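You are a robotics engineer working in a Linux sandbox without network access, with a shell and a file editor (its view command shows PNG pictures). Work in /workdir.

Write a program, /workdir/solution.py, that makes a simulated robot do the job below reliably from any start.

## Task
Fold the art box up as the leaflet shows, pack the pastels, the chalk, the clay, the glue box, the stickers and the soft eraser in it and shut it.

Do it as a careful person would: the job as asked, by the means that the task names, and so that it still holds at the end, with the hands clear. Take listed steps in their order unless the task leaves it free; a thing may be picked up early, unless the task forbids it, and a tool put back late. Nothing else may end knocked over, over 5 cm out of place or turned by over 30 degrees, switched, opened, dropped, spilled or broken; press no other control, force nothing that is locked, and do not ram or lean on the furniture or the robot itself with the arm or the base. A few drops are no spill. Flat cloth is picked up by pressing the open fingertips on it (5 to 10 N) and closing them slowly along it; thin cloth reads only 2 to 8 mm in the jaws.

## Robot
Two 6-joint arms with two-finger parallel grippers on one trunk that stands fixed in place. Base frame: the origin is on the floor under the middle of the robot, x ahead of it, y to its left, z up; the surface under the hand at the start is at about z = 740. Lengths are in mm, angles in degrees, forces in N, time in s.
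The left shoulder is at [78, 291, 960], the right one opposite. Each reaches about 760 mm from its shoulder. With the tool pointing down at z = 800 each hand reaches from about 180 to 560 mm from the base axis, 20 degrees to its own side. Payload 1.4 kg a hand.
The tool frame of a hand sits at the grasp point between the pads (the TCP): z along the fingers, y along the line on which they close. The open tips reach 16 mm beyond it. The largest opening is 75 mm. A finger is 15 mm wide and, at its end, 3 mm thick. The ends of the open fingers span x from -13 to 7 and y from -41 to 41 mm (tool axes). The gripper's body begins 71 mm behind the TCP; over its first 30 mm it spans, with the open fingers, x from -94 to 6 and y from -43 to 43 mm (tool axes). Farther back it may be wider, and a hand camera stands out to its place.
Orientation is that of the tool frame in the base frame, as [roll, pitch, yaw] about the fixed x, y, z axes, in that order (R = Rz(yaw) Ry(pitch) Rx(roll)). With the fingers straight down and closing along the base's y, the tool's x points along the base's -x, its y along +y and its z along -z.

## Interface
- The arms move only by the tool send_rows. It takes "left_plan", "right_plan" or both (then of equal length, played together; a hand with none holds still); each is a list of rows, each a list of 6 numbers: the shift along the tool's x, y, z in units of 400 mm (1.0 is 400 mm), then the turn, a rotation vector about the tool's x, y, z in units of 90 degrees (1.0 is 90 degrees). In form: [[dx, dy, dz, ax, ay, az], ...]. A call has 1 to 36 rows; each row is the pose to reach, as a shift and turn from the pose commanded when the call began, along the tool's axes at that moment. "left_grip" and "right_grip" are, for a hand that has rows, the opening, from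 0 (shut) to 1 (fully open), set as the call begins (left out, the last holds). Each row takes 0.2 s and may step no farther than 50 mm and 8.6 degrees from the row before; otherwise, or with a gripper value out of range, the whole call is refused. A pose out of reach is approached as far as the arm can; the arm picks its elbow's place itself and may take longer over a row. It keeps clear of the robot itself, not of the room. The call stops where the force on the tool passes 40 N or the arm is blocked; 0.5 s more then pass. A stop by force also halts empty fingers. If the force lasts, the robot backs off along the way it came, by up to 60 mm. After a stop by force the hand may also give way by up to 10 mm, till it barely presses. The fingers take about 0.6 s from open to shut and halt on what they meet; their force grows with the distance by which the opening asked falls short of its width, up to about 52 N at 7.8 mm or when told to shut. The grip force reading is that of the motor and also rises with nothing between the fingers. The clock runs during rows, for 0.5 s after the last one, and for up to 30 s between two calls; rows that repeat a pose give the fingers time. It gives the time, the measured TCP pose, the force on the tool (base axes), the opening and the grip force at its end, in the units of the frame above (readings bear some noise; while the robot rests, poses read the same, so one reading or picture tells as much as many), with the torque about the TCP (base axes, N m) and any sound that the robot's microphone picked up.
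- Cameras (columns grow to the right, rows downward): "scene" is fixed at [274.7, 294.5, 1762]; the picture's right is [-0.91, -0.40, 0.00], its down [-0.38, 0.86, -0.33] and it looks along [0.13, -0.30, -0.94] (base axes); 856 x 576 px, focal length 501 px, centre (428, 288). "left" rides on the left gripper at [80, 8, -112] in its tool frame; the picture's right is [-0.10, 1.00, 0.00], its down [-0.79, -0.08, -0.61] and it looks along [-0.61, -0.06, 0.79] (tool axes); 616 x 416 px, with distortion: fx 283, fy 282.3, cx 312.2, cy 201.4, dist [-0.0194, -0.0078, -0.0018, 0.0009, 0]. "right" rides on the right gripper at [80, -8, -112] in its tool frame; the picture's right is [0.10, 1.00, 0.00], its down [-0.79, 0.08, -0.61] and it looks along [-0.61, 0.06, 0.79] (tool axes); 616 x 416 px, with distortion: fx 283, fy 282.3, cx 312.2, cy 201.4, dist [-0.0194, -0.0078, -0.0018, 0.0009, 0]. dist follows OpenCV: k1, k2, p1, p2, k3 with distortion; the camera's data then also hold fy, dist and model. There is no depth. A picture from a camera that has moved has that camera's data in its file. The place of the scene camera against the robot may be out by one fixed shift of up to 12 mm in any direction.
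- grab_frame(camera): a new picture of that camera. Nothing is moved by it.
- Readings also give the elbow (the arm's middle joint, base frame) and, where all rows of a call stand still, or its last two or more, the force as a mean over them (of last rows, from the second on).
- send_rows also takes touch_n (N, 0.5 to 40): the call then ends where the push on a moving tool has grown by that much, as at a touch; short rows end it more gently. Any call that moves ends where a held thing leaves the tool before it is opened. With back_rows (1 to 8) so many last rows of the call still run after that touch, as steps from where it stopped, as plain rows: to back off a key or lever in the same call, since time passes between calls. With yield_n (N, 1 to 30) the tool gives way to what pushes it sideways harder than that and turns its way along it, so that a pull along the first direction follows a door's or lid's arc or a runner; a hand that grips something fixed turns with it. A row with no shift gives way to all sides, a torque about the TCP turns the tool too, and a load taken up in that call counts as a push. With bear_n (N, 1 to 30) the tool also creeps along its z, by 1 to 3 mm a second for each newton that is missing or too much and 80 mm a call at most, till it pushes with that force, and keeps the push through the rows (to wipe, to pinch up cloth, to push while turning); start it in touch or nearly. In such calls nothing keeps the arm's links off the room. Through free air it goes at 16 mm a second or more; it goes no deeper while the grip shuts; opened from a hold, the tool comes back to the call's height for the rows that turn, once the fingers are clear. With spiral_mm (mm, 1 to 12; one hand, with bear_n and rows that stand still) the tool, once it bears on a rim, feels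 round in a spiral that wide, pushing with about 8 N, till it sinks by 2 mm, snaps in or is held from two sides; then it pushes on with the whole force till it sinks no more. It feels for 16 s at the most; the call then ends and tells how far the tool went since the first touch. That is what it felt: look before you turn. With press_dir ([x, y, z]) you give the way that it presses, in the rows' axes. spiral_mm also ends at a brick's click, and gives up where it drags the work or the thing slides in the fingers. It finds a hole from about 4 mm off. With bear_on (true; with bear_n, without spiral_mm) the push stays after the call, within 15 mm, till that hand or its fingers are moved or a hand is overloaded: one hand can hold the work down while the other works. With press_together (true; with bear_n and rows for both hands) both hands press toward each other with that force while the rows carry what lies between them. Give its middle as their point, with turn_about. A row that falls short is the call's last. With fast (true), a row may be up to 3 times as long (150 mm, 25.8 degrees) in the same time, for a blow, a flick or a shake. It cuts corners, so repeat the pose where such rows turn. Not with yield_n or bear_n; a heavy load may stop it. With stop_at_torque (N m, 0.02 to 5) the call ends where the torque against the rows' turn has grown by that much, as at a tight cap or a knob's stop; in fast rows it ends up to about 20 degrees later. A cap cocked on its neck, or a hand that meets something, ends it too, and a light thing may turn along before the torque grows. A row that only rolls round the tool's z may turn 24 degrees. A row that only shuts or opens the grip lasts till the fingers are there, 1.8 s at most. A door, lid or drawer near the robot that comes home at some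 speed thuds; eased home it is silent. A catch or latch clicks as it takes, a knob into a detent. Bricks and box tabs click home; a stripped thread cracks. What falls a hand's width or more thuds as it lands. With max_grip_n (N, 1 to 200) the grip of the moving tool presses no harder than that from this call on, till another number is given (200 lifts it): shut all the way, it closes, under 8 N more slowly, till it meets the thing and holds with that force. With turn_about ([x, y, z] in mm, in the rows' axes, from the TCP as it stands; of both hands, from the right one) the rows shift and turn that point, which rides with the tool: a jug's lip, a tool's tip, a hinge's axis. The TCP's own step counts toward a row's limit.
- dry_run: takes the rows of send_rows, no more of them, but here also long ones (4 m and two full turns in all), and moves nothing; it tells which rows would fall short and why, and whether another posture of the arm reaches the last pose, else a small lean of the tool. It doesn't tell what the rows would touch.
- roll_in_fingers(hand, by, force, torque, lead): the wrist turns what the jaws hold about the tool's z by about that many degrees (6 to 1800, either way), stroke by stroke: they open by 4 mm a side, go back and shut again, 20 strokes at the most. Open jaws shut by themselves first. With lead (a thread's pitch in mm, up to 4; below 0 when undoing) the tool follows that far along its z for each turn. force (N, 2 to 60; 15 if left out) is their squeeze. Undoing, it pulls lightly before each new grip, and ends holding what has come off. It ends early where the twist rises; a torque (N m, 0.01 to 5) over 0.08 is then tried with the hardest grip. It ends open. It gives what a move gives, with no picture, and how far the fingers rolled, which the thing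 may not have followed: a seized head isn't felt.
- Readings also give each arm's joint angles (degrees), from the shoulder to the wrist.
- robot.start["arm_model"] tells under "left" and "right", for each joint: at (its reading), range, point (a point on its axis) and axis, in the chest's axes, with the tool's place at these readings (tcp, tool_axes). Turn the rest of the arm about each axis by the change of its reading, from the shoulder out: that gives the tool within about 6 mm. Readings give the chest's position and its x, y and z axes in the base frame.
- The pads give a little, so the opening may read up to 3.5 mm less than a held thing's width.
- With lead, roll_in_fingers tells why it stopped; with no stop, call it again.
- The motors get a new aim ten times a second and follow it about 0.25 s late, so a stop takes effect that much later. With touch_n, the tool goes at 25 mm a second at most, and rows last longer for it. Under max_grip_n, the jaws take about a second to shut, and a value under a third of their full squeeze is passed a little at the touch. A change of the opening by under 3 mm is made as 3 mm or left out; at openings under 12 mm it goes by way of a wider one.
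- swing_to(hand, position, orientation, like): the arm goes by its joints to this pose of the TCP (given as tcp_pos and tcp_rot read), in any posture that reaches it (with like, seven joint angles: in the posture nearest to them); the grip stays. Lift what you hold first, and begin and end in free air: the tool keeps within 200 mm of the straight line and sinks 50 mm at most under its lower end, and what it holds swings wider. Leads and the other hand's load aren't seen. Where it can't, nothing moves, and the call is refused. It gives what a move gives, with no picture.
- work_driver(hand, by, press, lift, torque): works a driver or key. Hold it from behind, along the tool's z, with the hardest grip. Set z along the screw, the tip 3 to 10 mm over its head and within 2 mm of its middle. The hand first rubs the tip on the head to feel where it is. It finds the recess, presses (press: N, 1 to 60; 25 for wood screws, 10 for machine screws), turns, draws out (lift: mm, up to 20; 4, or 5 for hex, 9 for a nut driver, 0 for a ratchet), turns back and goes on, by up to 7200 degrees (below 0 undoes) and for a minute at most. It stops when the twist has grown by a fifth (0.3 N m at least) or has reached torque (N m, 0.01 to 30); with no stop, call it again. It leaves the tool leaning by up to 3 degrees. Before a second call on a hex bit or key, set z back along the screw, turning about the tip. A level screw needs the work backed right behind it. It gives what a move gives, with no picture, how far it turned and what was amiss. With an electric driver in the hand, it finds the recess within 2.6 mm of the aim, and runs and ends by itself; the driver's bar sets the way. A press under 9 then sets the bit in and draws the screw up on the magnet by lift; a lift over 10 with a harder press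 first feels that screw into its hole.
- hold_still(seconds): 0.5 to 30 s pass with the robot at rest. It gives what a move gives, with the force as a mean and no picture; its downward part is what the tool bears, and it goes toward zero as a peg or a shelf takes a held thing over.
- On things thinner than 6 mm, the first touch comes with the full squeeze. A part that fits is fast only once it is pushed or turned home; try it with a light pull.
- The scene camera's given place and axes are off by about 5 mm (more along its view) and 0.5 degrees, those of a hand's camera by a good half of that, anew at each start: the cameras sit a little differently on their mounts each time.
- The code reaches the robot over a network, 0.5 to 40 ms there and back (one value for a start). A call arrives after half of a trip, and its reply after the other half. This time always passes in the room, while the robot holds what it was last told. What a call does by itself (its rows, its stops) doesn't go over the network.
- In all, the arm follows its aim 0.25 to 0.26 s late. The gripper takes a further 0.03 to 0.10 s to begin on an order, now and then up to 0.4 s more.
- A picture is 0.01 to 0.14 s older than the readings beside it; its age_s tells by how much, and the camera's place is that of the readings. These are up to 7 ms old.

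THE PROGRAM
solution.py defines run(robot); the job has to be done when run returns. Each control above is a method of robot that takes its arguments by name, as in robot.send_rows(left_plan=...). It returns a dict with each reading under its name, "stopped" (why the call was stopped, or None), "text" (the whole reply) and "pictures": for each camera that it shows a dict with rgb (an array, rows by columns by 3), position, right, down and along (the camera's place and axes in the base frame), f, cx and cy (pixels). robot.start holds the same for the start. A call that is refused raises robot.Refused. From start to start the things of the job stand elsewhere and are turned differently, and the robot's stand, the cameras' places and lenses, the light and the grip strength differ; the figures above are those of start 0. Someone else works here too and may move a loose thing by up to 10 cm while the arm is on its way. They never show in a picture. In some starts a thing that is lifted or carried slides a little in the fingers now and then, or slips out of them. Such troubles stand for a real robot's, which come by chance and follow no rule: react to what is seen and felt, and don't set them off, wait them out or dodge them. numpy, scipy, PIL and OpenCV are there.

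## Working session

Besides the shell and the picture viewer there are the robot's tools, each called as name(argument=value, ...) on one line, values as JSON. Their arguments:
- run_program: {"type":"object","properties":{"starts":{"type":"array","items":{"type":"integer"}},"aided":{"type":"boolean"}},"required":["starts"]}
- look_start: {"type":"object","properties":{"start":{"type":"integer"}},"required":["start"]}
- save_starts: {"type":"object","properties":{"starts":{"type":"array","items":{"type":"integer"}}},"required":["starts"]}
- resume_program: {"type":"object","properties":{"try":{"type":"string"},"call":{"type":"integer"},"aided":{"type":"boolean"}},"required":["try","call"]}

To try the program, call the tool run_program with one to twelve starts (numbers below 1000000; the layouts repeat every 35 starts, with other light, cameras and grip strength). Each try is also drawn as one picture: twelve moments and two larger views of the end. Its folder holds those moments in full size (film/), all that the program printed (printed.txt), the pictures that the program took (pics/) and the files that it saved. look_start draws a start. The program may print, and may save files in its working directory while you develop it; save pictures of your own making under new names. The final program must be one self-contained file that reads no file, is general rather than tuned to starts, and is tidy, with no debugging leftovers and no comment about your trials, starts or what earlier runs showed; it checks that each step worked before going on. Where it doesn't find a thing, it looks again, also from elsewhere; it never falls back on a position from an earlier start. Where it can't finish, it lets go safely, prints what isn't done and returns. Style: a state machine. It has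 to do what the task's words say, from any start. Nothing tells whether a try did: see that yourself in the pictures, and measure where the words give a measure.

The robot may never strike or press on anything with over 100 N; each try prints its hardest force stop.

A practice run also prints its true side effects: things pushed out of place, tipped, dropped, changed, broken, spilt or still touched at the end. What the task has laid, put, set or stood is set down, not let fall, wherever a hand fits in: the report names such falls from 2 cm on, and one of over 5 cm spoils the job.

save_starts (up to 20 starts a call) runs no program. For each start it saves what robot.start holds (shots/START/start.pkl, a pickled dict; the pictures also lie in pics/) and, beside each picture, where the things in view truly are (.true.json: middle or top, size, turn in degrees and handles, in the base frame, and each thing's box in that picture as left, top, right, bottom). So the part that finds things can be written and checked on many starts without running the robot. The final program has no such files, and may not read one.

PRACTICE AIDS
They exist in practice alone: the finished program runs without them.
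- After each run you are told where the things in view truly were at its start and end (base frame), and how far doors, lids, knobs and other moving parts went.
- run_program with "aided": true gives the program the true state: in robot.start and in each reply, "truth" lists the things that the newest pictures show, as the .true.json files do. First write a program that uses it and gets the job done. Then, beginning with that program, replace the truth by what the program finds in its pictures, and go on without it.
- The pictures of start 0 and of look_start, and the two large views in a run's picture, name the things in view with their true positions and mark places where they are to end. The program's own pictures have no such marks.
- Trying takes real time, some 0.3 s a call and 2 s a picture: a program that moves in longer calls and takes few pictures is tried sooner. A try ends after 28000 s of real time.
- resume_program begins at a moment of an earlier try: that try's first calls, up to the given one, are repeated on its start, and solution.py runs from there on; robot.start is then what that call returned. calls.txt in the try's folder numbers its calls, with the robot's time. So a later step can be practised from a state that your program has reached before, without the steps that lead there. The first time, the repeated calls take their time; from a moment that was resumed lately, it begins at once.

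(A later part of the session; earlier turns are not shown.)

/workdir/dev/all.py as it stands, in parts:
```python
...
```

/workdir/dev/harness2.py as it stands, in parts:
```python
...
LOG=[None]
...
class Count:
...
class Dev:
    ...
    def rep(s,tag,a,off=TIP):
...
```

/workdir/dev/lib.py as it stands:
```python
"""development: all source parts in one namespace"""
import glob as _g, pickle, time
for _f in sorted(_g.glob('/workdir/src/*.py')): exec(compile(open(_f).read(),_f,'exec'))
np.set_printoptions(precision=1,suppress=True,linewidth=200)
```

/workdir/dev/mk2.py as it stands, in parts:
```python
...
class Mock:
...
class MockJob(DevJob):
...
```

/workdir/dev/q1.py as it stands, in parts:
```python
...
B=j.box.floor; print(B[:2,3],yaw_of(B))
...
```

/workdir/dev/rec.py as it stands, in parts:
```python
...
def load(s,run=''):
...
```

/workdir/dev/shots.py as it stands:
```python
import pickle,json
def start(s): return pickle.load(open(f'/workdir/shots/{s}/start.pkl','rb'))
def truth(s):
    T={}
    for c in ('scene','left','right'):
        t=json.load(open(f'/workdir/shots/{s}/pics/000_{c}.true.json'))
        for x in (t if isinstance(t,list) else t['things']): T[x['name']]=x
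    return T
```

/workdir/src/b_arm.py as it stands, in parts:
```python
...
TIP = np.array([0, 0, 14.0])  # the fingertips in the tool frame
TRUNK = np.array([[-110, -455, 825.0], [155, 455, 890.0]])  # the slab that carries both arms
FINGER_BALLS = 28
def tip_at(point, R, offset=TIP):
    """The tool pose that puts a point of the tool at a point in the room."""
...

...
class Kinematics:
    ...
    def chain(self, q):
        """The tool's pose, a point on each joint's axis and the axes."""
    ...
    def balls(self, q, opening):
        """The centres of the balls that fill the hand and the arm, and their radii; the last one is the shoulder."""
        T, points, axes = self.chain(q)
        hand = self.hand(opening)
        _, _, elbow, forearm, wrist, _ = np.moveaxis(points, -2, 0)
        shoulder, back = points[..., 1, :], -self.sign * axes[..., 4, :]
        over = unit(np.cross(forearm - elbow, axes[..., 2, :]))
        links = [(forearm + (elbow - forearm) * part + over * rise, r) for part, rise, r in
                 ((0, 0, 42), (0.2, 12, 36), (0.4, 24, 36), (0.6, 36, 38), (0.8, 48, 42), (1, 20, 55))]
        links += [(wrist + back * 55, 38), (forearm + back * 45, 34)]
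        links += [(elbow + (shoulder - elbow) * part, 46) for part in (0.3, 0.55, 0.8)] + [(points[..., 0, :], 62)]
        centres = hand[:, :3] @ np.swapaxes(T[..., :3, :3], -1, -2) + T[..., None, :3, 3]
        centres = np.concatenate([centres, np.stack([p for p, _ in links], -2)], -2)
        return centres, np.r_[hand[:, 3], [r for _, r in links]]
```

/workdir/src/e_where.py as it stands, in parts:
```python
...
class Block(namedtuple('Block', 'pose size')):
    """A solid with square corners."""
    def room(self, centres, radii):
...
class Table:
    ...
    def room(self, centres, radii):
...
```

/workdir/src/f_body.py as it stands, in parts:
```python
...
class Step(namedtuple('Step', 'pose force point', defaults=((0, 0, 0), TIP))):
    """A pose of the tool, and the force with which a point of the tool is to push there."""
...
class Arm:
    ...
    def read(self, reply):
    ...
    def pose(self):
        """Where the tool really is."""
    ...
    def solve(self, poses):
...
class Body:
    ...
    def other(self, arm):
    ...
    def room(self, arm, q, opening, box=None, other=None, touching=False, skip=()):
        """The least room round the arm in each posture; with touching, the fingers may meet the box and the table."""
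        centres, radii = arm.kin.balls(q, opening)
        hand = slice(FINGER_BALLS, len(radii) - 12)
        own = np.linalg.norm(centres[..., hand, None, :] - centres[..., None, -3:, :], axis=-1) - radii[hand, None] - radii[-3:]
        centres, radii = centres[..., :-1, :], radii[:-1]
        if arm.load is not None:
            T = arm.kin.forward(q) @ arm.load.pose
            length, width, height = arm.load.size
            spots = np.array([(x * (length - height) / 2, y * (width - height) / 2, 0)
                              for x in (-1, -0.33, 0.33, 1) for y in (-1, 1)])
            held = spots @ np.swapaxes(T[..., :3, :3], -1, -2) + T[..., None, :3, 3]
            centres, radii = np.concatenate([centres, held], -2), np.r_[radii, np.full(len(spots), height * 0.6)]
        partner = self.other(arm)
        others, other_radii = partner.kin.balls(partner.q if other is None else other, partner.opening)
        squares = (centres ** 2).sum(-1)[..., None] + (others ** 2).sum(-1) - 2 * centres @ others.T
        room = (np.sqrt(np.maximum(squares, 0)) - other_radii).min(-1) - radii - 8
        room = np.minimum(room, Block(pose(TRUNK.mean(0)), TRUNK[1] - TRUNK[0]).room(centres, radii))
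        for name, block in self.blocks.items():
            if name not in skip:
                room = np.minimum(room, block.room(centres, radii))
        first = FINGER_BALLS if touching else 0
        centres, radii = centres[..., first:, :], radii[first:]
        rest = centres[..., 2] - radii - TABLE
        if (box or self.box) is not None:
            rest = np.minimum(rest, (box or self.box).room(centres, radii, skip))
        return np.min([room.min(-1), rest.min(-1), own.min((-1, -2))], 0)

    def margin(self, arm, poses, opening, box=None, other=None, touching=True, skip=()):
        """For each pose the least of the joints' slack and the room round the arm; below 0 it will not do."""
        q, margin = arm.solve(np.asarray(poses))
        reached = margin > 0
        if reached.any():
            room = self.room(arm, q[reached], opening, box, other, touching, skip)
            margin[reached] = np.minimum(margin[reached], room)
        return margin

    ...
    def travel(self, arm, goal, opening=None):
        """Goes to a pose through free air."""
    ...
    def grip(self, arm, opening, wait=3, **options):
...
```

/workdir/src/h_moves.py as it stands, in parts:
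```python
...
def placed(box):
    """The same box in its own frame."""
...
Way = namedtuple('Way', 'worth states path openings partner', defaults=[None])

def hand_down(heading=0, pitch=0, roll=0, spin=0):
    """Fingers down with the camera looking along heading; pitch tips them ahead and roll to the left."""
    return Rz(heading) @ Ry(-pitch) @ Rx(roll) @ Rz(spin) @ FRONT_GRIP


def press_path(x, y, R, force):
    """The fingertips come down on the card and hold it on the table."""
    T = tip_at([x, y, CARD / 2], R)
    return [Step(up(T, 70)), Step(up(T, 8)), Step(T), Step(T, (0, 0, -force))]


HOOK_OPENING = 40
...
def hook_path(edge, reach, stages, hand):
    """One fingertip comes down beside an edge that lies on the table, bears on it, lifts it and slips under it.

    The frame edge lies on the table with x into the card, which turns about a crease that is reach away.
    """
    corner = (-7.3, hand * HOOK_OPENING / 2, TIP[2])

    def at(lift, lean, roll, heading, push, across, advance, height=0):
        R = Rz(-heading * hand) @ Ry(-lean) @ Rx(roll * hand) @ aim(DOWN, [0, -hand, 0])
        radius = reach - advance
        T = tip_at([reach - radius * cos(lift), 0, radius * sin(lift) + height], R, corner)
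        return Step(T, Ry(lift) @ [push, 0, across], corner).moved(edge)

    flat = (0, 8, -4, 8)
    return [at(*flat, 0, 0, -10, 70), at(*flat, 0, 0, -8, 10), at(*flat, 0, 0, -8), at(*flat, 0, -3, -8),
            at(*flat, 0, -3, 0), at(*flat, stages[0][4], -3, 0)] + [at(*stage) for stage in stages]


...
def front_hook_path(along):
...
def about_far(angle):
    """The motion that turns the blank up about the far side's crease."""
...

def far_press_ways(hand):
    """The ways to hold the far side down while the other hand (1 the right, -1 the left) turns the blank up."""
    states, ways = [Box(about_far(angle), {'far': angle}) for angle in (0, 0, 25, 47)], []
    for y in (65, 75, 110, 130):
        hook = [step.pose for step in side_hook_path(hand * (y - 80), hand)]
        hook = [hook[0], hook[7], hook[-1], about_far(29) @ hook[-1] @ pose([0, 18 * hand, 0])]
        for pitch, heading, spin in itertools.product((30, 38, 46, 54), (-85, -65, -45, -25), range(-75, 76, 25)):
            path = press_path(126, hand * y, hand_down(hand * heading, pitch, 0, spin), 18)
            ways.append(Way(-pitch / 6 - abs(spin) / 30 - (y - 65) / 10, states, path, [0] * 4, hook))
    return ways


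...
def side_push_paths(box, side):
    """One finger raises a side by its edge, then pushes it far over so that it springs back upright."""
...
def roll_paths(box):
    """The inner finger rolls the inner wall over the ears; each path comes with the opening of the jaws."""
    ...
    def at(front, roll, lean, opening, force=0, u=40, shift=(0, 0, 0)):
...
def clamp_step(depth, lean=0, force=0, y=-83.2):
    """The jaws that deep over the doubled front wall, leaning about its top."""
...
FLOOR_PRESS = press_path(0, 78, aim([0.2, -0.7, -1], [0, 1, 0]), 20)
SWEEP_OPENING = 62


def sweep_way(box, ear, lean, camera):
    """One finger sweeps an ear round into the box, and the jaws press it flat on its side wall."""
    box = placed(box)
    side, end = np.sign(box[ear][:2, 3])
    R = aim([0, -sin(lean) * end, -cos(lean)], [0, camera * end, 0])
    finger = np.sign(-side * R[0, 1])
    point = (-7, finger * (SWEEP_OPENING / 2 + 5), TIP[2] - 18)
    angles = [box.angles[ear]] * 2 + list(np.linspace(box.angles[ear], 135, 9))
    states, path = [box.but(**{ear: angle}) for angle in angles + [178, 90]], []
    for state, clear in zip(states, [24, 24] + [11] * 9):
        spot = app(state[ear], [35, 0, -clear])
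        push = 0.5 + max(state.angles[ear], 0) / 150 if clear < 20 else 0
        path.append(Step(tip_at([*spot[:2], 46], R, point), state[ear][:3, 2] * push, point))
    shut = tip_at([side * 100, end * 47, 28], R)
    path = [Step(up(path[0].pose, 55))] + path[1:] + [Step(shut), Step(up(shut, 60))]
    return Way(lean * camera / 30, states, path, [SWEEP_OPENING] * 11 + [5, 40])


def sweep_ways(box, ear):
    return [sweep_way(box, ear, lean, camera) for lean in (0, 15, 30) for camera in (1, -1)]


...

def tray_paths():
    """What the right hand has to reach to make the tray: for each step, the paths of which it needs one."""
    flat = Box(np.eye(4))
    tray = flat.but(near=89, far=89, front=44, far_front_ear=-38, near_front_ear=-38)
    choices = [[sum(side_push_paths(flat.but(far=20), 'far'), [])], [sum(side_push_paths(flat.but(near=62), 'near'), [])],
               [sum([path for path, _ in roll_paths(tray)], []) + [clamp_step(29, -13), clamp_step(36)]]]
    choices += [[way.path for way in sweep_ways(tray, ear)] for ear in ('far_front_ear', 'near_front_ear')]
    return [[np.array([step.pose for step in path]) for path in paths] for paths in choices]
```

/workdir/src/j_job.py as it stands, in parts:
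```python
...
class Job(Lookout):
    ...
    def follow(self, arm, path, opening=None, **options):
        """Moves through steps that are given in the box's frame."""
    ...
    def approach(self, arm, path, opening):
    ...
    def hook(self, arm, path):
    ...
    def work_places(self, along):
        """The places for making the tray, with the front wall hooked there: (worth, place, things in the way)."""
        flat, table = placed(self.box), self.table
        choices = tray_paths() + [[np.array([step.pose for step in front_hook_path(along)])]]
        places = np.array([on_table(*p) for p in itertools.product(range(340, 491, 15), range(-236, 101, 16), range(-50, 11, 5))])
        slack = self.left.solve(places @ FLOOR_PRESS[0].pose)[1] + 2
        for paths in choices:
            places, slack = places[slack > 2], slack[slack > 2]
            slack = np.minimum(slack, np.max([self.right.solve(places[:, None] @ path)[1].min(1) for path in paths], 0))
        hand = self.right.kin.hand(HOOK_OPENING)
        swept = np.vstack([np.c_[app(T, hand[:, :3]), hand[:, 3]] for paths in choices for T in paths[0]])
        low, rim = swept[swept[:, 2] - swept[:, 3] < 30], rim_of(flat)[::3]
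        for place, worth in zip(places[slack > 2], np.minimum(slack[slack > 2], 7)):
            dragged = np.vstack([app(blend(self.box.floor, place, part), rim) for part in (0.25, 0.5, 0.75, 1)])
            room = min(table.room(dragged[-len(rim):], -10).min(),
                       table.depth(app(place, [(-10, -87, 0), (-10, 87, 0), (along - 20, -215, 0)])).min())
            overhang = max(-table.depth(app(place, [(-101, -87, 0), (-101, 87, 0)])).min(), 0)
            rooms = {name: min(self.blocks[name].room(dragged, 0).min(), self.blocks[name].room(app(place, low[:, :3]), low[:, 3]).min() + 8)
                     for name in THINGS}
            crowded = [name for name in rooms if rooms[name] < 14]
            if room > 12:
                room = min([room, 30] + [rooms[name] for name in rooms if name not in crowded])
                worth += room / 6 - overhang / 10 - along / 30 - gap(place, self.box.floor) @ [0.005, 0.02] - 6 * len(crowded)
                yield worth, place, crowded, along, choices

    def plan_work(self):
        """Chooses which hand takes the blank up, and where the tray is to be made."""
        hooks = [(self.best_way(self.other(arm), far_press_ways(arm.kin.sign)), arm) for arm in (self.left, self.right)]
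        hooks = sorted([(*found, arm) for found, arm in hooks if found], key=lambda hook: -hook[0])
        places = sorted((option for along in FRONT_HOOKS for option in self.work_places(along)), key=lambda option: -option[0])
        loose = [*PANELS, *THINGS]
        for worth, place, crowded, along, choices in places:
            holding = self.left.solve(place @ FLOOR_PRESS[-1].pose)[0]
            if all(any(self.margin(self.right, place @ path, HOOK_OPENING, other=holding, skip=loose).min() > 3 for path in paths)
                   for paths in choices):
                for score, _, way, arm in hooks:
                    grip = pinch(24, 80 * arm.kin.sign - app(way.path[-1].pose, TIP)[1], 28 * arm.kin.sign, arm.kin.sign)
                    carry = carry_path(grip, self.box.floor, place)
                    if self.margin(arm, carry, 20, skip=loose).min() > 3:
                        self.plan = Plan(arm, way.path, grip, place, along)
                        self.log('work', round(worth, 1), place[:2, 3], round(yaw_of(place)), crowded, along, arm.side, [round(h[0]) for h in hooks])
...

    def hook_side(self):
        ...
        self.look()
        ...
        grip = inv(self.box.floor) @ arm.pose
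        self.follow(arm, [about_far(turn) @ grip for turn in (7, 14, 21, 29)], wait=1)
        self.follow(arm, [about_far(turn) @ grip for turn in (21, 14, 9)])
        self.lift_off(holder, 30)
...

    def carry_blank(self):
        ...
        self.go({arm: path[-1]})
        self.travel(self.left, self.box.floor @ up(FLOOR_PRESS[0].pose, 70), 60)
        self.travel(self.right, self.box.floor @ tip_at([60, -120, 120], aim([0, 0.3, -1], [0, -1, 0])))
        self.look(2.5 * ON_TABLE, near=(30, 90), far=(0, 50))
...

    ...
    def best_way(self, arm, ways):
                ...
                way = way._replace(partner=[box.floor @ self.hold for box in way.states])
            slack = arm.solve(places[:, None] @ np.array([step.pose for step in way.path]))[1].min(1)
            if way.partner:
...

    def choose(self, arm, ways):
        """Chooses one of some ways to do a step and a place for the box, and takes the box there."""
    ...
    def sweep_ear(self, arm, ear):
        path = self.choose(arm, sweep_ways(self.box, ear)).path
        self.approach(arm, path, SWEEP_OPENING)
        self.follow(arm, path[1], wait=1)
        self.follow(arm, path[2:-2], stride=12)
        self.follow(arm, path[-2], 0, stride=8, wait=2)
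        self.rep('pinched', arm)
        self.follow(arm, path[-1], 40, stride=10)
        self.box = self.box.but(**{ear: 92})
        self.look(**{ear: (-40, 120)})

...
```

```bash
cd /workdir && python3 - <<'E'
import pickle,numpy as np,re
o=pickle.load(open('runs/044_start25/dry.pkl','rb'))
for k,name in enumerate(('own','trunk','other')):
    rows=sorted([(p[k],'no clear posture' in t or 'would meet' in t, p[3+k], t) for kk,p,q,t in o if kk==k],key=lambda r:r[0])
    print(name,''.join(f"{round(r[0])}{'x' if r[1] else '.'} " for r in rows))
    print('  bad with largest margin:',[(round(r[0]),tuple(int(v) for v in np.atleast_1d(r[2])),re.search(r'meet ([a-z\' ]+)',r[3]).group(1) if 'meet' in r[3] else r[3][40:90]) for r in rows if r[1]][-6:])
    print('  good with least:',[(round(r[0]),tuple(int(v) for v in np.atleast_1d(r[2]))) for r in rows if not r[1]][:10])
E
```

```text
own -33x -28x -27x -26x -25x -24x -23x -22x -22x -22x -20x -20x -20x -19x -18x -17x -17x -16x -14x -13x -12x -11x -10x -9x -8x -7x -7x -7x -7x -7x -6x -6x -6x -3x -3x -2x -2x -2x -1x 0x 0x 1x 1x 1x 2x 2x 2x 2. 2x 3. 3x 4x 4x 4x 5x 5x 5x 5x 5x 6x 7x 8x 8. 8. 8. 9. 10. 10. 11. 11. 11. 11. 11. 12. 12. 12. 12. 12. 12. 12. 13. 13. 13. 13. 13. 13. 14. 14. 14. 14. 14. 14. 15. 15. 15. 15. 16. 16. 16. 17. 17. 17. 18. 18. 18. 18. 18. 18. 18. 18. 18. 19. 19. 19. 19. 20. 20. 20. 20. 20. 
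  bad with largest margin: [(5, (12, 2), "the robot's body"), (5, (12, 2), "the robot's body"), (5, (12, 2), "the robot's body"), (6, (12, 2), "the robot's body"), (7, (12, 2), "the robot's body"), (8, (12, 2), "the robot's body")]
  good with least: [(2, (12, 2)), (3, (12, 2)), (8, (12, 2)), (8, (12, 2)), (8, (12, 1)), (9, (12, 2)), (10, (12, 2)), (10, (12, 2)), (11, (12, 2)), (11, (12, 2))]
trunk -34x -34x -33. -33x -33x -31. -31x -28x -28. -28x -28x -27x -26x -26. -26. -25x -24. -24. -22x -21. -20x -20x -20x -19x -19x -19x -19x -18x -17x -17x -17x -16x -16x -16. -16. -15. -15x -14. -13. -13x -12x -12. -11. -11x -11. -11x -11x -10. -9. -8. -8x -7x -7. -6. -6x -6x -6x -5. -5x -5x -4. -4. -3x -2x -2. -1x -1x -1. -1. -1x 0. 1. 1. 1x 2. 3. 3. 4. 4x 4. 5. 6x 6x 6. 6. 6. 7. 7x 7. 7. 8. 8. 8x 8. 8. 10. 10. 10. 10. 11. 11. 11. 12. 12. 13. 13. 13. 14. 14. 15. 17. 17. 17. 18. 18. 18. 19. 19. 20. 20. 
  bad with largest margin: [(1, (20,), "the robot's body"), (4, (15,), "the robot's body"), (6, (23,), "the robot's body"), (6, (26,), "the robot's body"), (7, (26,), "the robot's body"), (8, (40,), "the robot's body")]
  good with least: [(-33, (40,)), (-31, (40,)), (-28, (40,)), (-26, (40,)), (-26, (40,)), (-24, (40,)), (-24, (40,)), (-21, (40,)), (-16, (40,)), (-16, (40,))]
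other -33x -32x -30x -30x -30x -29x -28x -28. -27x -27. -27x -27. -26. -25x -25x -24x -24x -24x -23x -23. -22. -22. -22. -21. -21x -21x -21. -20x -20. -19x -19x -19x -18x -18x -18. -18. -18x -18x -17x -17x -17. -16. -16x -16x -15x -15x -14. -14. -13x -13. -13. -12. -12x -12x -11. -11. -11. -10. -9x -9. -9. -9. -9. -8. -8. -8. -8. -7. -6. -6x -5x -5x -4x -4x -4x -3x -3x -3. -2. -2. -2. -1. 0x 0x 1. 1. 2. 3x 3x 5. 5. 6. 6. 6. 7x 7. 7. 8. 9. 9x 9. 9. 10. 11. 12x 12x 14. 14. 15. 15. 15. 16. 16. 16. 16. 17. 17. 18. 18. 19. 
  bad with largest margin: [(3, (49, 13), 'the other arm'), (3, (49, 27), 'the other arm'), (7, (10, 13), 'the other arm'), (9, (49, 29), 'the other arm'), (12, (43, 43), 'the other arm'), (12, (27, 7), 'the other arm')]
  good with least: [(-28, (24, 31)), (-27, (30, 30)), (-27, (30, 30)), (-26, (30, 28)), (-23, (36, 13)), (-22, (36, 30)), (-22, (36, 21)), (-22, (25, 26)), (-21, (30, 24)), (-21, (27, 33))]
```

```bash
cd /workdir/dev && cat >> q1.py <<'E'
def parts(b,arm,q,opening):
    c,r=arm.kin.balls(q,opening); hand=slice(FINGER_BALLS,len(r)-12)
    own=(np.linalg.norm(c[hand,None]-c[None,-3:],axis=-1)-r[hand,None]-r[-3:])
    tr=Block(pose(TRUNK.mean(0)),TRUNK[1]-TRUNK[0]).room(c[:-1],r[:-1])
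    p=b.other(arm); o,orr=p.kin.balls(p.q,p.opening)
    ot=np.linalg.norm(c[:-1,None]-o,axis=-1)-r[:-1,None]-orr
    return round(own.min()),round(tr.min()),round(ot.min()),np.unravel_index(own.argmin(),own.shape),tr.argmin(),np.unravel_index(ot.argmin(),ot.shape),{k:round(v.room(c,r).min()) for k,v in b.blocks.items()}
w=sweep_ways(j.box,'near_front_ear')[2]
for i in (1,11): print(app(w.path[i].pose,TIP),parts(j,j.right,j.right.solve(B@w.path[i].pose)[0],62))
E
python3 q1.py 1 | tail -2
```

```text
[-178.4  -98.1   26.8] (94, -1, 101, (np.int64(12), np.int64(2)), np.int64(26), (np.int64(13), np.int64(13)), {'pastels': 423, 'glue box': 180, 'stickers': 241, 'chalk': 462, 'clay': 523, 'soft eraser': 362, 'table': 114})
[-100.  -47.   28.] (175, 69, 27, (np.int64(12), np.int64(2)), np.int64(53), (np.int64(13), np.int64(13)), {'pastels': 378, 'glue box': 176, 'stickers': 195, 'chalk': 399, 'clay': 473, 'soft eraser': 315, 'table': 114})
```

```bash
cd /workdir && python3 - <<'E'
s=open('src/h_moves.py').read()
a=s.index("SWEEP_OPENING = 62"); b=s.index("def sweep_ways")
s=s[:a]+'''def sweep_way(box, ear, lean, camera):
    """One finger sweeps an ear round into the box, and the jaws press it flat on its side wall."""
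    box = placed(box)
    side, end = np.sign(box[ear][:2, 3])
    R = aim([0, -sin(lean) * end, -cos(lean)], [0, camera * end, 0])
    start = min(box.angles[ear], 20)
    stages = [(start, 24, 12)] + [(angle, 11, 12) for angle in np.linspace(start, 25, 4)]
    stages += [(angle, 11, 62) for angle in np.linspace(25, 135, 6)]
    path = []
    for angle, clear, opening in stages:
        frame, point = box.but(**{ear: angle})[ear], (-7, np.sign(-side * R[0, 1]) * (opening / 2 + 5), TIP[2] - 18)
        push = 0.5 + max(angle, 0) / 150 if clear < 20 else 0
        path.append(Step(tip_at([*app(frame, [35, 0, -clear])[:2], 46], R, point), frame[:3, 2] * push, point))
    shut = tip_at([side * 100, end * 47, 28], R)
    angles, _, openings = zip(stages[0], *stages, (178, 0, 0), (90, 0, 40))
    return Way(lean * camera / 30, [box.but(**{ear: angle}) for angle in angles],
               [Step(up(path[0].pose, 55))] + path + [Step(shut), Step(up(shut, 60))], openings)


'''+s[b:]
a=s.index("def tray_paths")
s=s[:a]+'''def tray_ways(along):
    """What the right hand has to do to make the tray: for each step, the ways of which it needs one."""
    flat = Box(np.eye(4))
    tray = flat.but(near=89, far=89, front=44, far_front_ear=-38, near_front_ear=-38)
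    paths = [sum(side_push_paths(flat.but(far=20), 'far'), []), sum(side_push_paths(flat.but(near=62), 'near'), []),
             sum([path for path, _ in roll_paths(tray)], []) + [clamp_step(29, -13), clamp_step(36)], front_hook_path(along)]
    return ([[Way(0, None, path, [HOOK_OPENING] * len(path))] for path in paths]
            + [sweep_ways(tray, ear) for ear in ('far_front_ear', 'near_front_ear')])
'''
s=s.replace("def hand_down(",'''def poses_of(path):
    return np.array([step.pose for step in path])


def hand_down(''')
open('src/h_moves.py','w').write(s)

s=open('src/j_job.py').read()
s=s.replace("        choices = tray_paths() + [[np.array([step.pose for step in front_hook_path(along)])]]\n","        choices = tray_ways(along)\n")
s=s.replace('''        for paths in choices:
            places, slack = places[slack > 2], slack[slack > 2]
            slack = np.minimum(slack, np.max([self.right.solve(places[:, None] @ path)[1].min(1) for path in paths], 0))''','''        for ways in choices:
            places, slack = places[slack > 2], slack[slack > 2]
            slack = np.minimum(slack, np.max([self.right.solve(places[:, None] @ poses_of(way.path))[1].min(1) for way in ways], 0))''')
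s=s.replace("for paths in choices for T in paths[0]])","for ways in choices for T in poses_of(ways[0].path)])")
s=s.replace('''            if all(any(self.margin(self.right, place @ path, HOOK_OPENING, other=holding, skip=loose).min() > 3 for path in paths)
                   for paths in choices):''','''            if all(any(self.margin(self.right, place @ poses_of(way.path), way.openings, other=holding, skip=loose).min() > 3
                       for way in ways) for ways in choices):''')
s=s.replace("np.array([step.pose for step in way.path])","poses_of(way.path)")
s=s.replace('''        path = self.choose(arm, sweep_ways(self.box, ear)).path
        self.approach(arm, path, SWEEP_OPENING)
        self.follow(arm, path[1], wait=1)
        self.follow(arm, path[2:-2], stride=12)
        self.follow(arm, path[-2], 0, stride=8, wait=2)
        self.rep('pinched', arm)
        self.follow(arm, path[-1], 40, stride=10)
''','''        way = self.choose(arm, sweep_ways(self.box, ear))
        self.approach(arm, way.path, way.openings[0])
        self.follow(arm, way.path[1], wait=1)
        for opening, stage in itertools.groupby(zip(way.openings[2:], way.path[2:]), key=lambda pair: pair[0]):
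            self.follow(arm, [step for _, step in stage], opening, stride=10, wait=0 if opening else 2)
            self.rep(f'swept {opening}', arm)
''')
s=s.replace("        self.travel(self.left, self.box.floor @ up(FLOOR_PRESS[0].pose, 70), 60)\n","        self.approach(self.left, FLOOR_PRESS, 60)\n")
open('src/j_job.py','w').write(s)

s=open('src/b_arm.py').read()
s=s.replace('''        """The centres of the balls that fill the hand and the arm, and their radii; the last one is the shoulder."""
        T, points, axes = self.chain(q)
        hand = self.hand(opening)
''','''        """The centres of the balls that fill the hand and the arm, and their radii; the last one is the shoulder."""
        T, points, axes = self.chain(q)
        hand = self.hand(0)
        spread = np.multiply.outer(opening, (np.arange(len(hand)) < FINGER_BALLS)[:, None] * np.sign(hand[:, :3]) * [0, 0.5, 0])
''').replace("centres = hand[:, :3] @ np.swapaxes","centres = (hand[:, :3] + spread) @ np.swapaxes")
open('src/b_arm.py','w').write(s)
s=open('src/f_body.py').read()
s=s.replace("- radii[hand, None] - radii[-3:]\n","- radii[hand, None] - radii[-3:] - 5\n")
s=s.replace("TRUNK[1] - TRUNK[0]).room(centres, radii))","TRUNK[1] - TRUNK[0]).room(centres, radii + 5))")
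s=s.replace("room = self.room(arm, q[reached], opening, box, other, touching, skip)","room = self.room(arm, q[reached], np.broadcast_to(opening, margin.shape)[reached], box, other, touching, skip)")
open('src/f_body.py','w').write(s)
E
cd dev; cat > q2.py <<'E'
from mk2 import *
import harness2,io
harness2.LOG[0]=io.StringIO()
for n in map(int,sys.argv[1:]):
  j=MockJob.__new__(MockJob); j.__dict__.update(pickle.load(open(f'/tmp/fake/{n}.pkl','rb'))); j.robot=Count(Mock(),0); B=j.box.floor
  for arm in (j.left,j.right):
    h=j.other(arm); W=far_press_ways(arm.kin.sign); rows=[]
    for w in W:
        a=h.solve(B@poses_of(w.path))[1].min()
        if a<2: continue
        q,b=arm.solve(B@np.array(w.partner))
        m=[j.margin(h,[B@s.pose],0,bx.but(B@bx.floor),o)[0] for s,bx,o in zip(w.path,w.states,q)]
        p=[j.room(arm,o,20,None,h.solve(B@s.pose)[0],True,PANELS) for s,o in zip(w.path,q)]
        rows.append((min(min(m),min(p),b.min()),np.round(m),b.round(),np.round(p),app(w.path[-1].pose,TIP)[1]))
    print(n,arm.side,len(rows),max(rows,key=lambda r:r[0]) if rows else '')
E
python3 q2.py 10 11 24 0 19 23 22 4 7
```

```text
10 left 167 (np.float64(-57.612991195254494), array([-30., -47., -55., -33.]), array([-58.,   7.,   1.,   4.]), array([-30., -47., -55., -33.]), np.float64(-65.0))
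10 right 432 (np.float64(-4.067076803432116), array([40., 40., 40.,  9.]), array([28., 12., -4.,  8.]), array([20., 40., 40., 40.]), np.float64(130.0))
11 left 429 (np.float64(-4.276951866340767), array([ 5.,  9., 10., 10.]), array([24., 57., 44., -4.]), array([40., 40., 40., 36.]), np.float64(-65.0))
11 right 16 (np.float64(-30.280077854414053), array([-30.,   3.,  -2., -27.]), array([24., 61., 50., 46.]), array([-30.,  40.,  40.,  40.]), np.float64(110.0))
24 left 350 (np.float64(-14.90729289530941), array([ 9., 13., 14., 14.]), array([-11.,  39.,  57., -15.]), array([26., 40., 40., 35.]), np.float64(-65.0))
24 right 13 (np.float64(-24.105902651396967), array([  4.,   4.,  -6., -24.]), array([37., 49., 35., 47.]), array([28., 40., 40., 40.]), np.float64(130.0))
0 left 421 (np.float64(6.208761489824269), array([10., 15., 15., 15.]), array([37., 51., 39.,  6.]), array([40., 40., 40., 40.]), np.float64(-65.0))
0 right 42 (np.float64(-16.53111058978498), array([-14.,   2.,  -8., -17.]), array([17., 66., 55., 39.]), array([-14.,  40.,  40.,  40.]), np.float64(75.0))
19 left 380 (np.float64(5.541724436161672), array([ 9., 14., 14., 14.]), array([17., 64., 54.,  6.]), array([40., 40., 40., 40.]), np.float64(-65.0))
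19 right 78 (np.float64(-7.118148170083851), array([ 3.,  5., -2., -7.]), array([29., 59., 46., 43.]), array([ 7., 40., 40., 40.]), np.float64(130.0))
23 left 371 (np.float64(0.4700090722693062), array([12., 18., 18., 18.]), array([ 0., 60., 64., 13.]), array([12., 40., 40., 40.]), np.float64(-65.0))
23 right 234 (np.float64(7.7347753346029435), array([ 8., 11., 11., 11.]), array([43., 37., 24., 49.]), array([40., 40., 40., 40.]), np.float64(130.0))
22 left 322 (np.float64(-5.287839069896933), array([ 1., 25., 19.,  7.]), array([-5., 63., 48., 43.]), array([ 1., -5., 13., 20.]), np.float64(-75.0))
22 right 448 (np.float64(5.737789446455185), array([40., 40., 40.,  9.]), array([34., 18.,  6., 32.]), array([ 6., 22., 21., 40.]), np.float64(65.0))
4 left 397 (np.float64(-70.30961302433712), array([21., 25., 25.,  3.]), array([-52., -14.,  21., -70.]), array([24., 20., 40., 32.]), np.float64(-65.0))
4 right 0 
7 left 416 (np.float64(-62.61246479239048), array([11.,  6.,  6.,  6.]), array([-11.,   1.,  27., -63.]), array([-10.,  28.,  40.,  33.]), np.float64(-130.0))
7 right 0 
```

```bash
cd /workdir && python3 - <<'E'
s=open('src/h_moves.py').read()
s=s.replace("return [at(*flat, 0, 0, -10, 70), at(*flat, 0, 0, -8, 10)","return [at(*flat, 0, 0, -10, 35), at(*flat, 0, 0, -8, 10)")
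s=s.replace("return [Step(up(T, 70)), Step(up(T, 8))","return [Step(up(T, 40)), Step(up(T, 8))")
s=s.replace('''def far_press_ways(hand):''','''def turned_up(grip, angle):
    """The hand that holds the near side, with the blank turned up farther by an angle; the hand turns less."""
    return tip_at(app(about_far(angle) @ grip, TIP), Ry(angle / 3) @ grip[:3, :3])


def far_press_ways(hand):''')
s=s.replace("about_far(29) @ hook[-1] @ pose([0, 18 * hand, 0])]","turned_up(hook[-1] @ pose([0, 18 * hand, 0]), 27)]")
open('src/h_moves.py','w').write(s)
s=open('src/j_job.py').read()
s=s.replace("[about_far(turn) @ grip for turn in (7, 14, 21, 29)]","[turned_up(grip, turn) for turn in (7, 14, 21, 27)]").replace("[about_far(turn) @ grip for turn in (21, 14, 9)]","[turned_up(grip, turn) for turn in (21, 14, 9)]")
open('src/j_job.py','w').write(s)
E
cd dev; time python3 all.py take_tray 2>&1 | cut -c1-260
```

```text
0 (9s) [plan_work] work 1.9 [415. -44.] -20 ['chalk'] 0 left [6] [front_ears] plan 13 plan 13
1 (8s) [plan_work] work 11.8 [415. -76.] -20 [] 0 left [7] [front_ears] plan 13 plan 13
2 (8s) [plan_work] work 10.2 [ 385. -124.] -10 [] 0 left [6, 6] [front_ears] plan 13 plan 9
3 (9s) [plan_work] work 4.6 [400. -28.] -15 ['chalk'] 0 right [7] [front_ears] plan 13 plan 13
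4 (15s) [plan_work] FAIL there is no room to fold the box 0 865
5 (8s) [plan_work] work 5.4 [385. -44.] -10 ['soft eraser'] 0 left [7, 7] [front_ears] plan 13 plan 9
6 (12s) [plan_work] work 10.4 [400. -76.] -20 [] 0 right [-5] [front_ears] plan 13 plan 12
7 (20s) [plan_work] FAIL there is no room to fold the box 0 1349
8 (9s) [plan_work] work 9.3 [400. -60.] -15 [] 0 right [7] [front_ears] plan 13 plan 13
9 (10s) [plan_work] work 3.1 [415. -60.] -20 ['clay'] 30 left [7] [front_ears] plan 13 plan 13
10 (39s) [plan_work] FAIL there is no room to fold the box 0 3450
11 (9s) [plan_work] work 9.0 [415. -76.] -20 [] 30 left [7] [front_ears] plan 13 plan 13
12 (9s) [plan_work] work 8.3 [400. -92.] -15 [] 0 right [7] [front_ears] plan 13 plan 13
13 (7s) [plan_work] work 8.0 [ 400. -108.] -10 [] 0 right [5, -1] [front_ears] plan 13 plan 13
14 (8s) [plan_work] work 11.2 [385. -44.] -10 [] 0 left [7, 6] [front_ears] plan 13 plan 9
15 (9s) [plan_work] work 4.4 [385. -76.] -10 ['clay'] 0 left [7, 6] [front_ears] plan 13 plan 9
16 (8s) [plan_work] work 5.6 [445. -60.] -45 [] 0 right [7] [front_ears] plan 13 plan 12
17 (9s) [plan_work] work 9.4 [400. -60.] -15 [] 0 right [7] [front_ears] plan 13 plan 13
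18 (7s) [plan_work] work 11.1 [400.   4.] -20 [] 0 left [7, 7] [front_ears] plan 13 plan 12
19 (13s) [plan_work] work 3.5 [ 400. -124.] -10 ['clay'] 0 left [6] [front_ears] plan 13 plan 13
20 (8s) [plan_work] work 11.5 [ 400. -140.] -10 [] 0 left [7] [front_ears] plan 13 plan 13
21 (8s) [plan_work] work 9.0 [430. -60.] -30 [] 0 right [0] [front_ears] plan 13 plan 13
22 (10s) [plan_work] work 4.8 [400. -92.] -20 ['clay'] 0 right [-1] [front_ears] plan 13 plan 12
23 (7s) [plan_work] work 5.7 [ 385. -140.] -5 ['soft eraser'] 0 right [-1, -4] [front_ears] plan 13 plan 13
24 (8s) [plan_work] FAIL there is no room to fold the box 0 214
25 (7s) [plan_work] work 5.5 [ 400. -124.] -10 ['stickers'] 0 left [5, 1] [front_ears] plan 13 plan 13
26 (8s) [plan_work] work 11.6 [385. -92.] -10 [] 0 left [6, 6] [front_ears] plan 13 plan 9
27 (8s) [plan_work] work 11.7 [ 400. -124.] -15 [] 0 left [7] [front_ears] plan 13 plan 13
28 (7s) [plan_work] work 3.4 [ 460. -124.] -30 ['soft eraser'] 0 right [2] [front_ears] plan 12 plan 13
29 (8s) [plan_work] work 7.7 [400. -92.] -10 [] 0 right [7] [front_ears] plan 13 plan 13
30 (8s) [plan_work] work 9.7 [430. -28.] -25 [] 0 right [6, 0] [front_ears] plan 13 plan 13
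31 (10s) [plan_work] work 2.5 [415. -44.] -20 ['pastels'] 30 left [7] [front_ears] plan 13 plan 13
32 (8s) [plan_work] work 3.8 [400. -44.] -20 ['stickers'] 0 right [7] [front_ears] plan 13 plan 12 [raise_front] CLOSE right -3 [ -10.  -186.1   11.9] CLOSE right -8 [ -10.  -186.1    1.9] CLOSE right -8 [ -10.  -178.1    1.9] CLOSE right -11 [ -7.3 -63.5  88.
33 (7s) [plan_work] work 1.2 [ 400. -108.] -10 [] 30 right [5] [front_ears] plan 13 plan 13
34 (7s) [plan_work] work -4.6 [430. -44.] -25 ['glue box'] 60 right [6] [front_ears] plan 9 plan 13
real	2m57.502s
user	5m43.753s
sys	0m1.493s
```

```bash
cd /workdir && python3 dev/mk2.py raise_lid && cat solution.py && rm -f runs/*/k2_*
```

```text
import sys; sys.path.insert(0,'/workdir/dev')
from harness2 import *
def run(robot): launch(robot,'raise_lid')
```

run_program(starts=[1,12,14,30], aided=true)

```text
start 1: the program ran to its end; ended at 117 s after 63 calls; force stops 0; side effects: none; picture: runs/045_start1/film.png
truly, at the start (base frame, mm): art box middle [451.0, -93.0, 741.0], turned -18.0 degrees; pastels middle [402.0, 380.0, 748.0], turned -176.0 degrees; art box inside top [452.0, -92.0, 743.0], turned -18.0 degrees; chalk middle [520.0, 353.0, 750.0], turned -43.0 degrees; clay middle [404.0, 477.0, 749.0], turned 125.0 degrees; glue box middle [311.0, -371.0, 750.0], turned -176.0 degrees; stickers middle [406.0, -365.0, 750.0], turned 68.0 degrees; soft eraser middle [561.0, -368.0, 748.0], turned -144.0 degrees; art box left front ear middle [294.0, -160.0, 741.0], turned to -0.0 degrees (shut 90.0, open 0.0); art box left side middle [329.0, -53.0, 741.0], turned to 0.0 degrees (shut 90.0, open 0.0); art box front wall middle [416.0, -201.0, 741.0], turned to -0.0 degrees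 (shut 90.0, open 0.0); art box wall top middle [406.0, -229.0, 741.0], turned to -0.0 degrees (shut 90.0, open 0.0); art box inner wall middle [397.0, -257.0, 741.0], turned to -0.0 degrees (shut 90.0, open 0.0); art box left back ear middle [365.0, 54.0, 741.0], turned to 0.0 degrees (shut 90.0, open 0.0); art box back wall middle [486.0, 14.0, 741.0], turned to -0.0 degrees (shut 90.0, open 0.0); art box right front ear middle [537.0, -240.0, 741.0], turned to -0.0 degrees (shut 90.0, open 0.0)
truly, at the end (base frame, mm): art box middle [451.0, -93.0, 741.0], turned -18.0 degrees; pastels middle [402.0, 380.0, 748.0], turned -176.0 degrees; art box inside top [452.0, -92.0, 743.0], turned -18.0 degrees; chalk middle [520.0, 353.0, 750.0], turned -43.0 degrees; clay middle [404.0, 477.0, 749.0], turned 125.0 degrees; glue box middle [311.0, -371.0, 750.0], turned -176.0 degrees; stickers middle [406.0, -365.0, 750.0], turned 68.0 degrees; soft eraser middle [561.0, -368.0, 748.0], turned -144.0 degrees; art box inner wall middle [397.0, -257.0, 741.0], turned to -0.0 degrees (shut 90.0, open 0.0); art box wall top middle [406.0, -229.0, 741.0], turned to -0.0 degrees (shut 90.0, open 0.0); art box left front ear middle [294.0, -160.0, 741.0], turned to -0.0 degrees (shut 90.0, open 0.0); art box front wall middle [416.0, -201.0, 741.0], turned to -0.0 degrees (shut 90.0, open 0.0); art box left lid wing middle [410.0, 157.0, 741.0], turned to 0.0 degrees (shut 90.0, open 0.0); art box right front ear middle [537.0, -240.0, 741.0], turned to -0.0 degrees (shut 90.0, open 0.0); art box left side middle [329.0, -53.0, 741.0], turned to 0.0 degrees (shut 90.0, open 0.0); art box left back ear middle [365.0, 54.0, 741.0], turned to 0.0 degrees (shut 90.0, open 0.0)
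truly, parts that move: art box left front ear turns from 90 (shut) to 0 (open) degrees: -0 at the start, -0 to -0 on the way, -0 at the end; art box left side turns from 90 (shut) to 0 (open) degrees: 0 at the start, 0 to 0 on the way, 0 at the end; art box front wall turns from 90 (shut) to 0 (open) degrees: -0 at the start, -0 to -0 on the way, -0 at the end; art box wall top turns from 90 (shut) to 0 (open) degrees: -0 at the start, -0 to -0 on the way, -0 at the end; art box inner wall turns from 90 (shut) to 0 (open) degrees: -0 at the start, -0 to -0 on the way, -0 at the end; art box left back ear turns from 90 (shut) to 0 (open) degrees: 0 at the start, 0 to 0 on the way, 0 at the end; art box back wall turns from 90 (shut) to 0 (open) degrees: -0 at the start, -0 to -0 on the way, -0 at the end; art box right front ear turns from 90 (shut) to 0 (open) degrees: -0 at the start, -0 to -0 on the way, -0 at the end

start 12: the program ran to its end; ended at 254 s after 116 calls; force stops 1, the hardest at 40 N; side effects: art box is still touched; picture: runs/045_start12/film.png
truly, at the start (base frame, mm): art box middle [472.0, -49.0, 741.0], turned 26.0 degrees; pastels middle [367.0, 434.0, 748.0], turned 89.0 degrees; art box inside top [471.0, -48.0, 743.0], turned 26.0 degrees; chalk middle [509.0, 328.0, 750.0], turned -125.0 degrees; clay middle [672.0, 400.0, 749.0], turned 109.0 degrees; glue box middle [669.0, -236.0, 750.0], turned -176.0 degrees; stickers middle [702.0, -348.0, 750.0], turned 87.0 degrees; soft eraser middle [531.0, -335.0, 748.0], turned 107.0 degrees; art box left front ear middle [406.0, -206.0, 741.0], turned to -0.0 degrees (shut 90.0, open 0.0); art box left side middle [357.0, -105.0, 741.0], turned to 0.0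 degrees (shut 90.0, open 0.0); art box front wall middle [521.0, -151.0, 741.0], turned to -0.0 degrees (shut 90.0, open 0.0); art box left back ear middle [308.0, -4.0, 741.0], turned to 0.0 degrees (shut 90.0, open 0.0); art box wall top middle [534.0, -178.0, 741.0], turned to -0.0 degrees (shut 90.0, open 0.0); art box inner wall middle [547.0, -205.0, 741.0], turned to -0.0 degrees (shut 90.0, open 0.0); art box back wall middle [423.0, 53.0, 741.0], turned to -0.0 degrees (shut 90.0, open 0.0); art box left lid wing middle [268.0, 102.0, 741.0], turned to 0.0 degrees (shut 90.0, open 0.0)
truly, at the end (base frame, mm): art box middle [428.0, -102.0, 741.0], turned -16.0 degrees; pastels middle [367.0, 434.0, 748.0], turned 89.0 degrees; art box inside top [428.0, -100.0, 743.0], turned -16.0 degrees; chalk middle [509.0, 328.0, 750.0], turned -125.0 degrees; clay middle [672.0, 400.0, 749.0], turned 109.0 degrees; glue box middle [669.0, -236.0, 750.0], turned -176.0 degrees; stickers middle [702.0, -348.0, 750.0], turned 87.0 degrees; soft eraser middle [531.0, -335.0, 748.0], turned 107.0 degrees; art box back wall middle [459.0, 7.0, 742.0], turned to 0.2 degrees (shut 90.0, open 0.0); art box front wall middle [397.0, -211.0, 742.0], turned to 0.4 degrees (shut 90.0, open 0.0); art box inner wall middle [383.0, -259.0, 764.0], turned to -0.6 degrees (shut 90.0, open 0.0); art box wall top middle [389.0, -239.0, 744.0], turned to 43.5 degrees (shut 90.0, open 0.0); art box right back ear middle [572.0, -32.0, 768.0], turned to -37.6 degrees (shut 90.0, open 0.0); art box left front ear middle [298.0, -182.0, 768.0], turned to -1.3 degrees (shut 90.0, open 0.0); art box left back ear middle [340.0, 33.0, 767.0], turned to -39.1 degrees (shut 90.0, open 0.0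); art box right side middle [526.0, -130.0, 768.0], turned to 89.5 degrees (shut 90.0, open 0.0)
truly, parts that move: art box left front ear turns from 90 (shut) to 0 (open) degrees: -0 at the start, -77.3 to 13.1 on the way, -1.3 at the end; art box left side turns from 90 (shut) to 0 (open) degrees: 0 at the start, 0 to 160.9 on the way, 88.1 at the end; art box front wall turns from 90 (shut) to 0 (open) degrees: -0 at the start, -2.6 to 1 on the way, 0.4 at the end; art box left back ear turns from 90 (shut) to 0 (open) degrees: 0 at the start, -77.3 to 0 on the way, -39.1 at the end; art box wall top turns from 90 (shut) to 0 (open) degrees: -0 at the start, -0 to 43.5 on the way, 43.5 at the end; art box inner wall turns from 90 (shut) to 0 (open) degrees: -0 at the start, -0.6 to 0.8 on the way, -0.6 at the end; art box back wall turns from 90 (shut) to 0 (open) degrees: -0 at the start, -0.3 to 13.4 on the way, 0.2 at the end; art box left lid wing turns from 90 (shut) to 0 (open) degrees: 0 at the start, 0 to 0 on the way, 0 at the end

start 14: the program ran to its end; ended at 334 s after 171 calls; force stops 0; side effects: none; picture: runs/045_start14/film.png
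truly, at the start (base frame, mm): art box middle [403.0, -8.0, 741.0], turned 13.0 degrees; pastels middle [376.0, 423.0, 748.0], turned -135.0 degrees; art box inside top [402.0, -6.0, 743.0], turned 13.0 degrees; chalk middle [529.0, 366.0, 750.0], turned 22.0 degrees; clay middle [485.0, 473.0, 749.0], turned 177.0 degrees; glue box middle [393.0, -315.0, 750.0], turned -177.0 degrees; stickers middle [608.0, -388.0, 750.0], turned 114.0 degrees; soft eraser middle [532.0, -308.0, 748.0], turned -16.0 degrees; art box lid middle [354.0, 208.0, 741.0], turned to -0.0 degrees (shut 90.0, open 0.0); art box back wall middle [378.0, 102.0, 741.0], turned to -0.0 degrees (shut 90.0, open 0.0); art box left front ear middle [303.0, -146.0, 741.0], turned to -0.0 degrees (shut 90.0, open 0.0); art box wall top middle [435.0, -148.0, 741.0], turned to -0.0 degrees (shut 90.0, open 0.0); art box inner wall middle [441.0, -176.0, 741.0], turned to -0.0 degrees (shut 90.0, open 0.0); art box front wall middle [428.0, -119.0, 741.0], turned to -0.0 degrees (shut 90.0, open 0.0); art box left lid wing middle [238.0, 185.0, 741.0], turned to 0.0 degrees (shut 90.0, open 0.0); art box left back ear middle [253.0, 73.0, 741.0], turned to 0.0 degrees (shut 90.0, open 0.0)
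truly, at the end (base frame, mm): art box middle [423.0, -75.0, 742.0], turned -17.0 degrees; pastels middle [376.0, 423.0, 748.0], turned -135.0 degrees; art box inside top [424.0, -74.0, 743.0], turned -17.0 degrees; chalk middle [529.0, 366.0, 750.0], turned 22.0 degrees; clay middle [485.0, 473.0, 749.0], turned 177.0 degrees; glue box middle [393.0, -315.0, 750.0], turned -177.0 degrees; stickers middle [608.0, -388.0, 750.0], turned 114.0 degrees; soft eraser middle [532.0, -308.0, 748.0], turned -16.0 degrees; art box front wall middle [390.0, -183.0, 742.0], turned to -0.0 degrees (shut 90.0, open 0.0); art box left side middle [325.0, -45.0, 768.0], turned to 87.8 degrees (shut 90.0, open 0.0); art box left front ear middle [289.0, -151.0, 768.0], turned to -6.6 degrees (shut 90.0, open 0.0); art box back wall middle [457.0, 33.0, 745.0], turned to 7.5 degrees (shut 90.0, open 0.0); art box wall top middle [381.0, -212.0, 743.0], turned to 19.5 degrees (shut 90.0, open 0.0); art box inner wall middle [373.0, -238.0, 753.0], turned to 0.6 degrees (shut 90.0, open 0.0); art box right back ear middle [569.0, -9.0, 768.0], turned to -37.7 degrees (shut 90.0, open 0.0); art box lid middle [489.0, 135.0, 757.0], turned to -1.3 degrees (shut 90.0, open 0.0)
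truly, parts that move: art box lid turns from 90 (shut) to 0 (open) degrees: -0 at the start, -1.3 to -0 on the way, -1.3 at the end; art box back wall turns from 90 (shut) to 0 (open) degrees: -0 at the start, -0.4 to 32 on the way, 7.5 at the end; art box left front ear turns from 90 (shut) to 0 (open) degrees: -0 at the start, -77.1 to 2.9 on the way, -6.6 at the end; art box wall top turns from 90 (shut) to 0 (open) degrees: -0 at the start, -0 to 44.5 on the way, 19.5 at the end; art box inner wall turns from 90 (shut) to 0 (open) degrees: -0 at the start, -0 to 10.9 on the way, 0.6 at the end; art box front wall turns from 90 (shut) to 0 (open) degrees: -0 at the start, -0 to 4.7 on the way, -0 at the end; art box left lid wing turns from 90 (shut) to 0 (open) degrees: 0 at the start, 0 to 0 on the way, 0 at the end; art box left back ear turns from 90 (shut) to 0 (open) degrees: 0 at the start, -77 to 0 on the way, -29.4 at the end

start 30: the program ran to its end; ended at 58 s after 43 calls; force stops 0; side effects: none; picture: runs/045_start30/film.png
truly, at the start (base frame, mm): art box middle [480.0, 93.0, 741.0], turned 180.0 degrees; pastels middle [323.0, 320.0, 748.0], turned 72.0 degrees; art box inside top [480.0, 91.0, 743.0], turned 180.0 degrees; chalk middle [426.0, 375.0, 750.0], turned -2.0 degrees; clay middle [690.0, 363.0, 749.0], turned -121.0 degrees; glue box middle [331.0, -416.0, 750.0], turned 100.0 degrees; stickers middle [627.0, -324.0, 750.0], turned 29.0 degrees; soft eraser middle [475.0, -385.0, 748.0], turned -62.0 degrees; art box lid flap middle [479.0, -232.0, 741.0], turned to 0.0 degrees (shut 90.0, open 0.0); art box right front ear middle [352.0, 206.0, 741.0], turned to -0.0 degrees (shut 90.0, open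 0.0); art box right lid wing middle [361.0, -132.0, 741.0], turned to 0.0 degrees (shut 90.0, open 0.0); art box inner wall middle [480.0, 265.0, 741.0], turned to -0.0 degrees (shut 90.0, open 0.0); art box wall top middle [480.0, 236.0, 741.0], turned to -0.0 degrees (shut 90.0, open 0.0); art box front wall middle [480.0, 206.0, 741.0], turned to -0.0 degrees (shut 90.0, open 0.0); art box lid middle [479.0, -128.0, 741.0], turned to 0.0 degrees (shut 90.0, open 0.0)
truly, at the end (base frame, mm): art box middle [480.0, 93.0, 741.0], turned 180.0 degrees; pastels middle [323.0, 320.0, 748.0], turned 72.0 degrees; art box inside top [480.0, 91.0, 743.0], turned 180.0 degrees; chalk middle [426.0, 375.0, 750.0], turned -2.0 degrees; clay middle [690.0, 363.0, 749.0], turned -121.0 degrees; glue box middle [331.0, -416.0, 750.0], turned 100.0 degrees; stickers middle [627.0, -324.0, 750.0], turned 29.0 degrees; soft eraser middle [475.0, -385.0, 748.0], turned -62.0 degrees; art box right front ear middle [352.0, 206.0, 741.0], turned to -0.0 degrees (shut 90.0, open 0.0); art box inner wall middle [480.0, 265.0, 741.0], turned to -0.0 degrees (shut 90.0, open 0.0); art box wall top middle [480.0, 236.0, 741.0], turned to -0.0 degrees (shut 90.0, open 0.0); art box front wall middle [480.0, 206.0, 741.0], turned to -0.0 degrees (shut 90.0, open 0.0); art box right side middle [352.0, 93.0, 741.0], turned to 0.0 degrees (shut 90.0, open 0.0); art box left front ear middle [608.0, 205.0, 741.0], turned to -0.0 degrees (shut 90.0, open 0.0); art box lid flap middle [479.0, -232.0, 741.0], turned to 0.0 degrees (shut 90.0, open 0.0); art box right back ear middle [351.0, -19.0, 741.0], turned to 0.0 degrees (shut 90.0, open 0.0)
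truly, parts that move: art box lid flap turns from 90 (shut) to 0 (open) degrees: 0 at the start, 0 to 0 on the way, 0 at the end; art box right front ear turns from 90 (shut) to 0 (open) degrees: -0 at the start, -0 to -0 on the way, -0 at the end; art box right lid wing turns from 90 (shut) to 0 (open) degrees: 0 at the start, 0 to 0 on the way, 0 at the end; art box inner wall turns from 90 (shut) to 0 (open) degrees: -0 at the start, -0 to -0 on the way, -0 at the end; art box wall top turns from 90 (shut) to 0 (open) degrees: -0 at the start, -0 to -0 on the way, -0 at the end; art box front wall turns from 90 (shut) to 0 (open) degrees: -0 at the start, -0 to -0 on the way, -0 at the end; art box lid turns from 90 (shut) to 0 (open) degrees: 0 at the start, 0 to 0 on the way, 0 at the end; art box right side turns from 90 (shut) to 0 (open) degrees: 0 at the start, 0 to 0 on the way, 0 at the end
```

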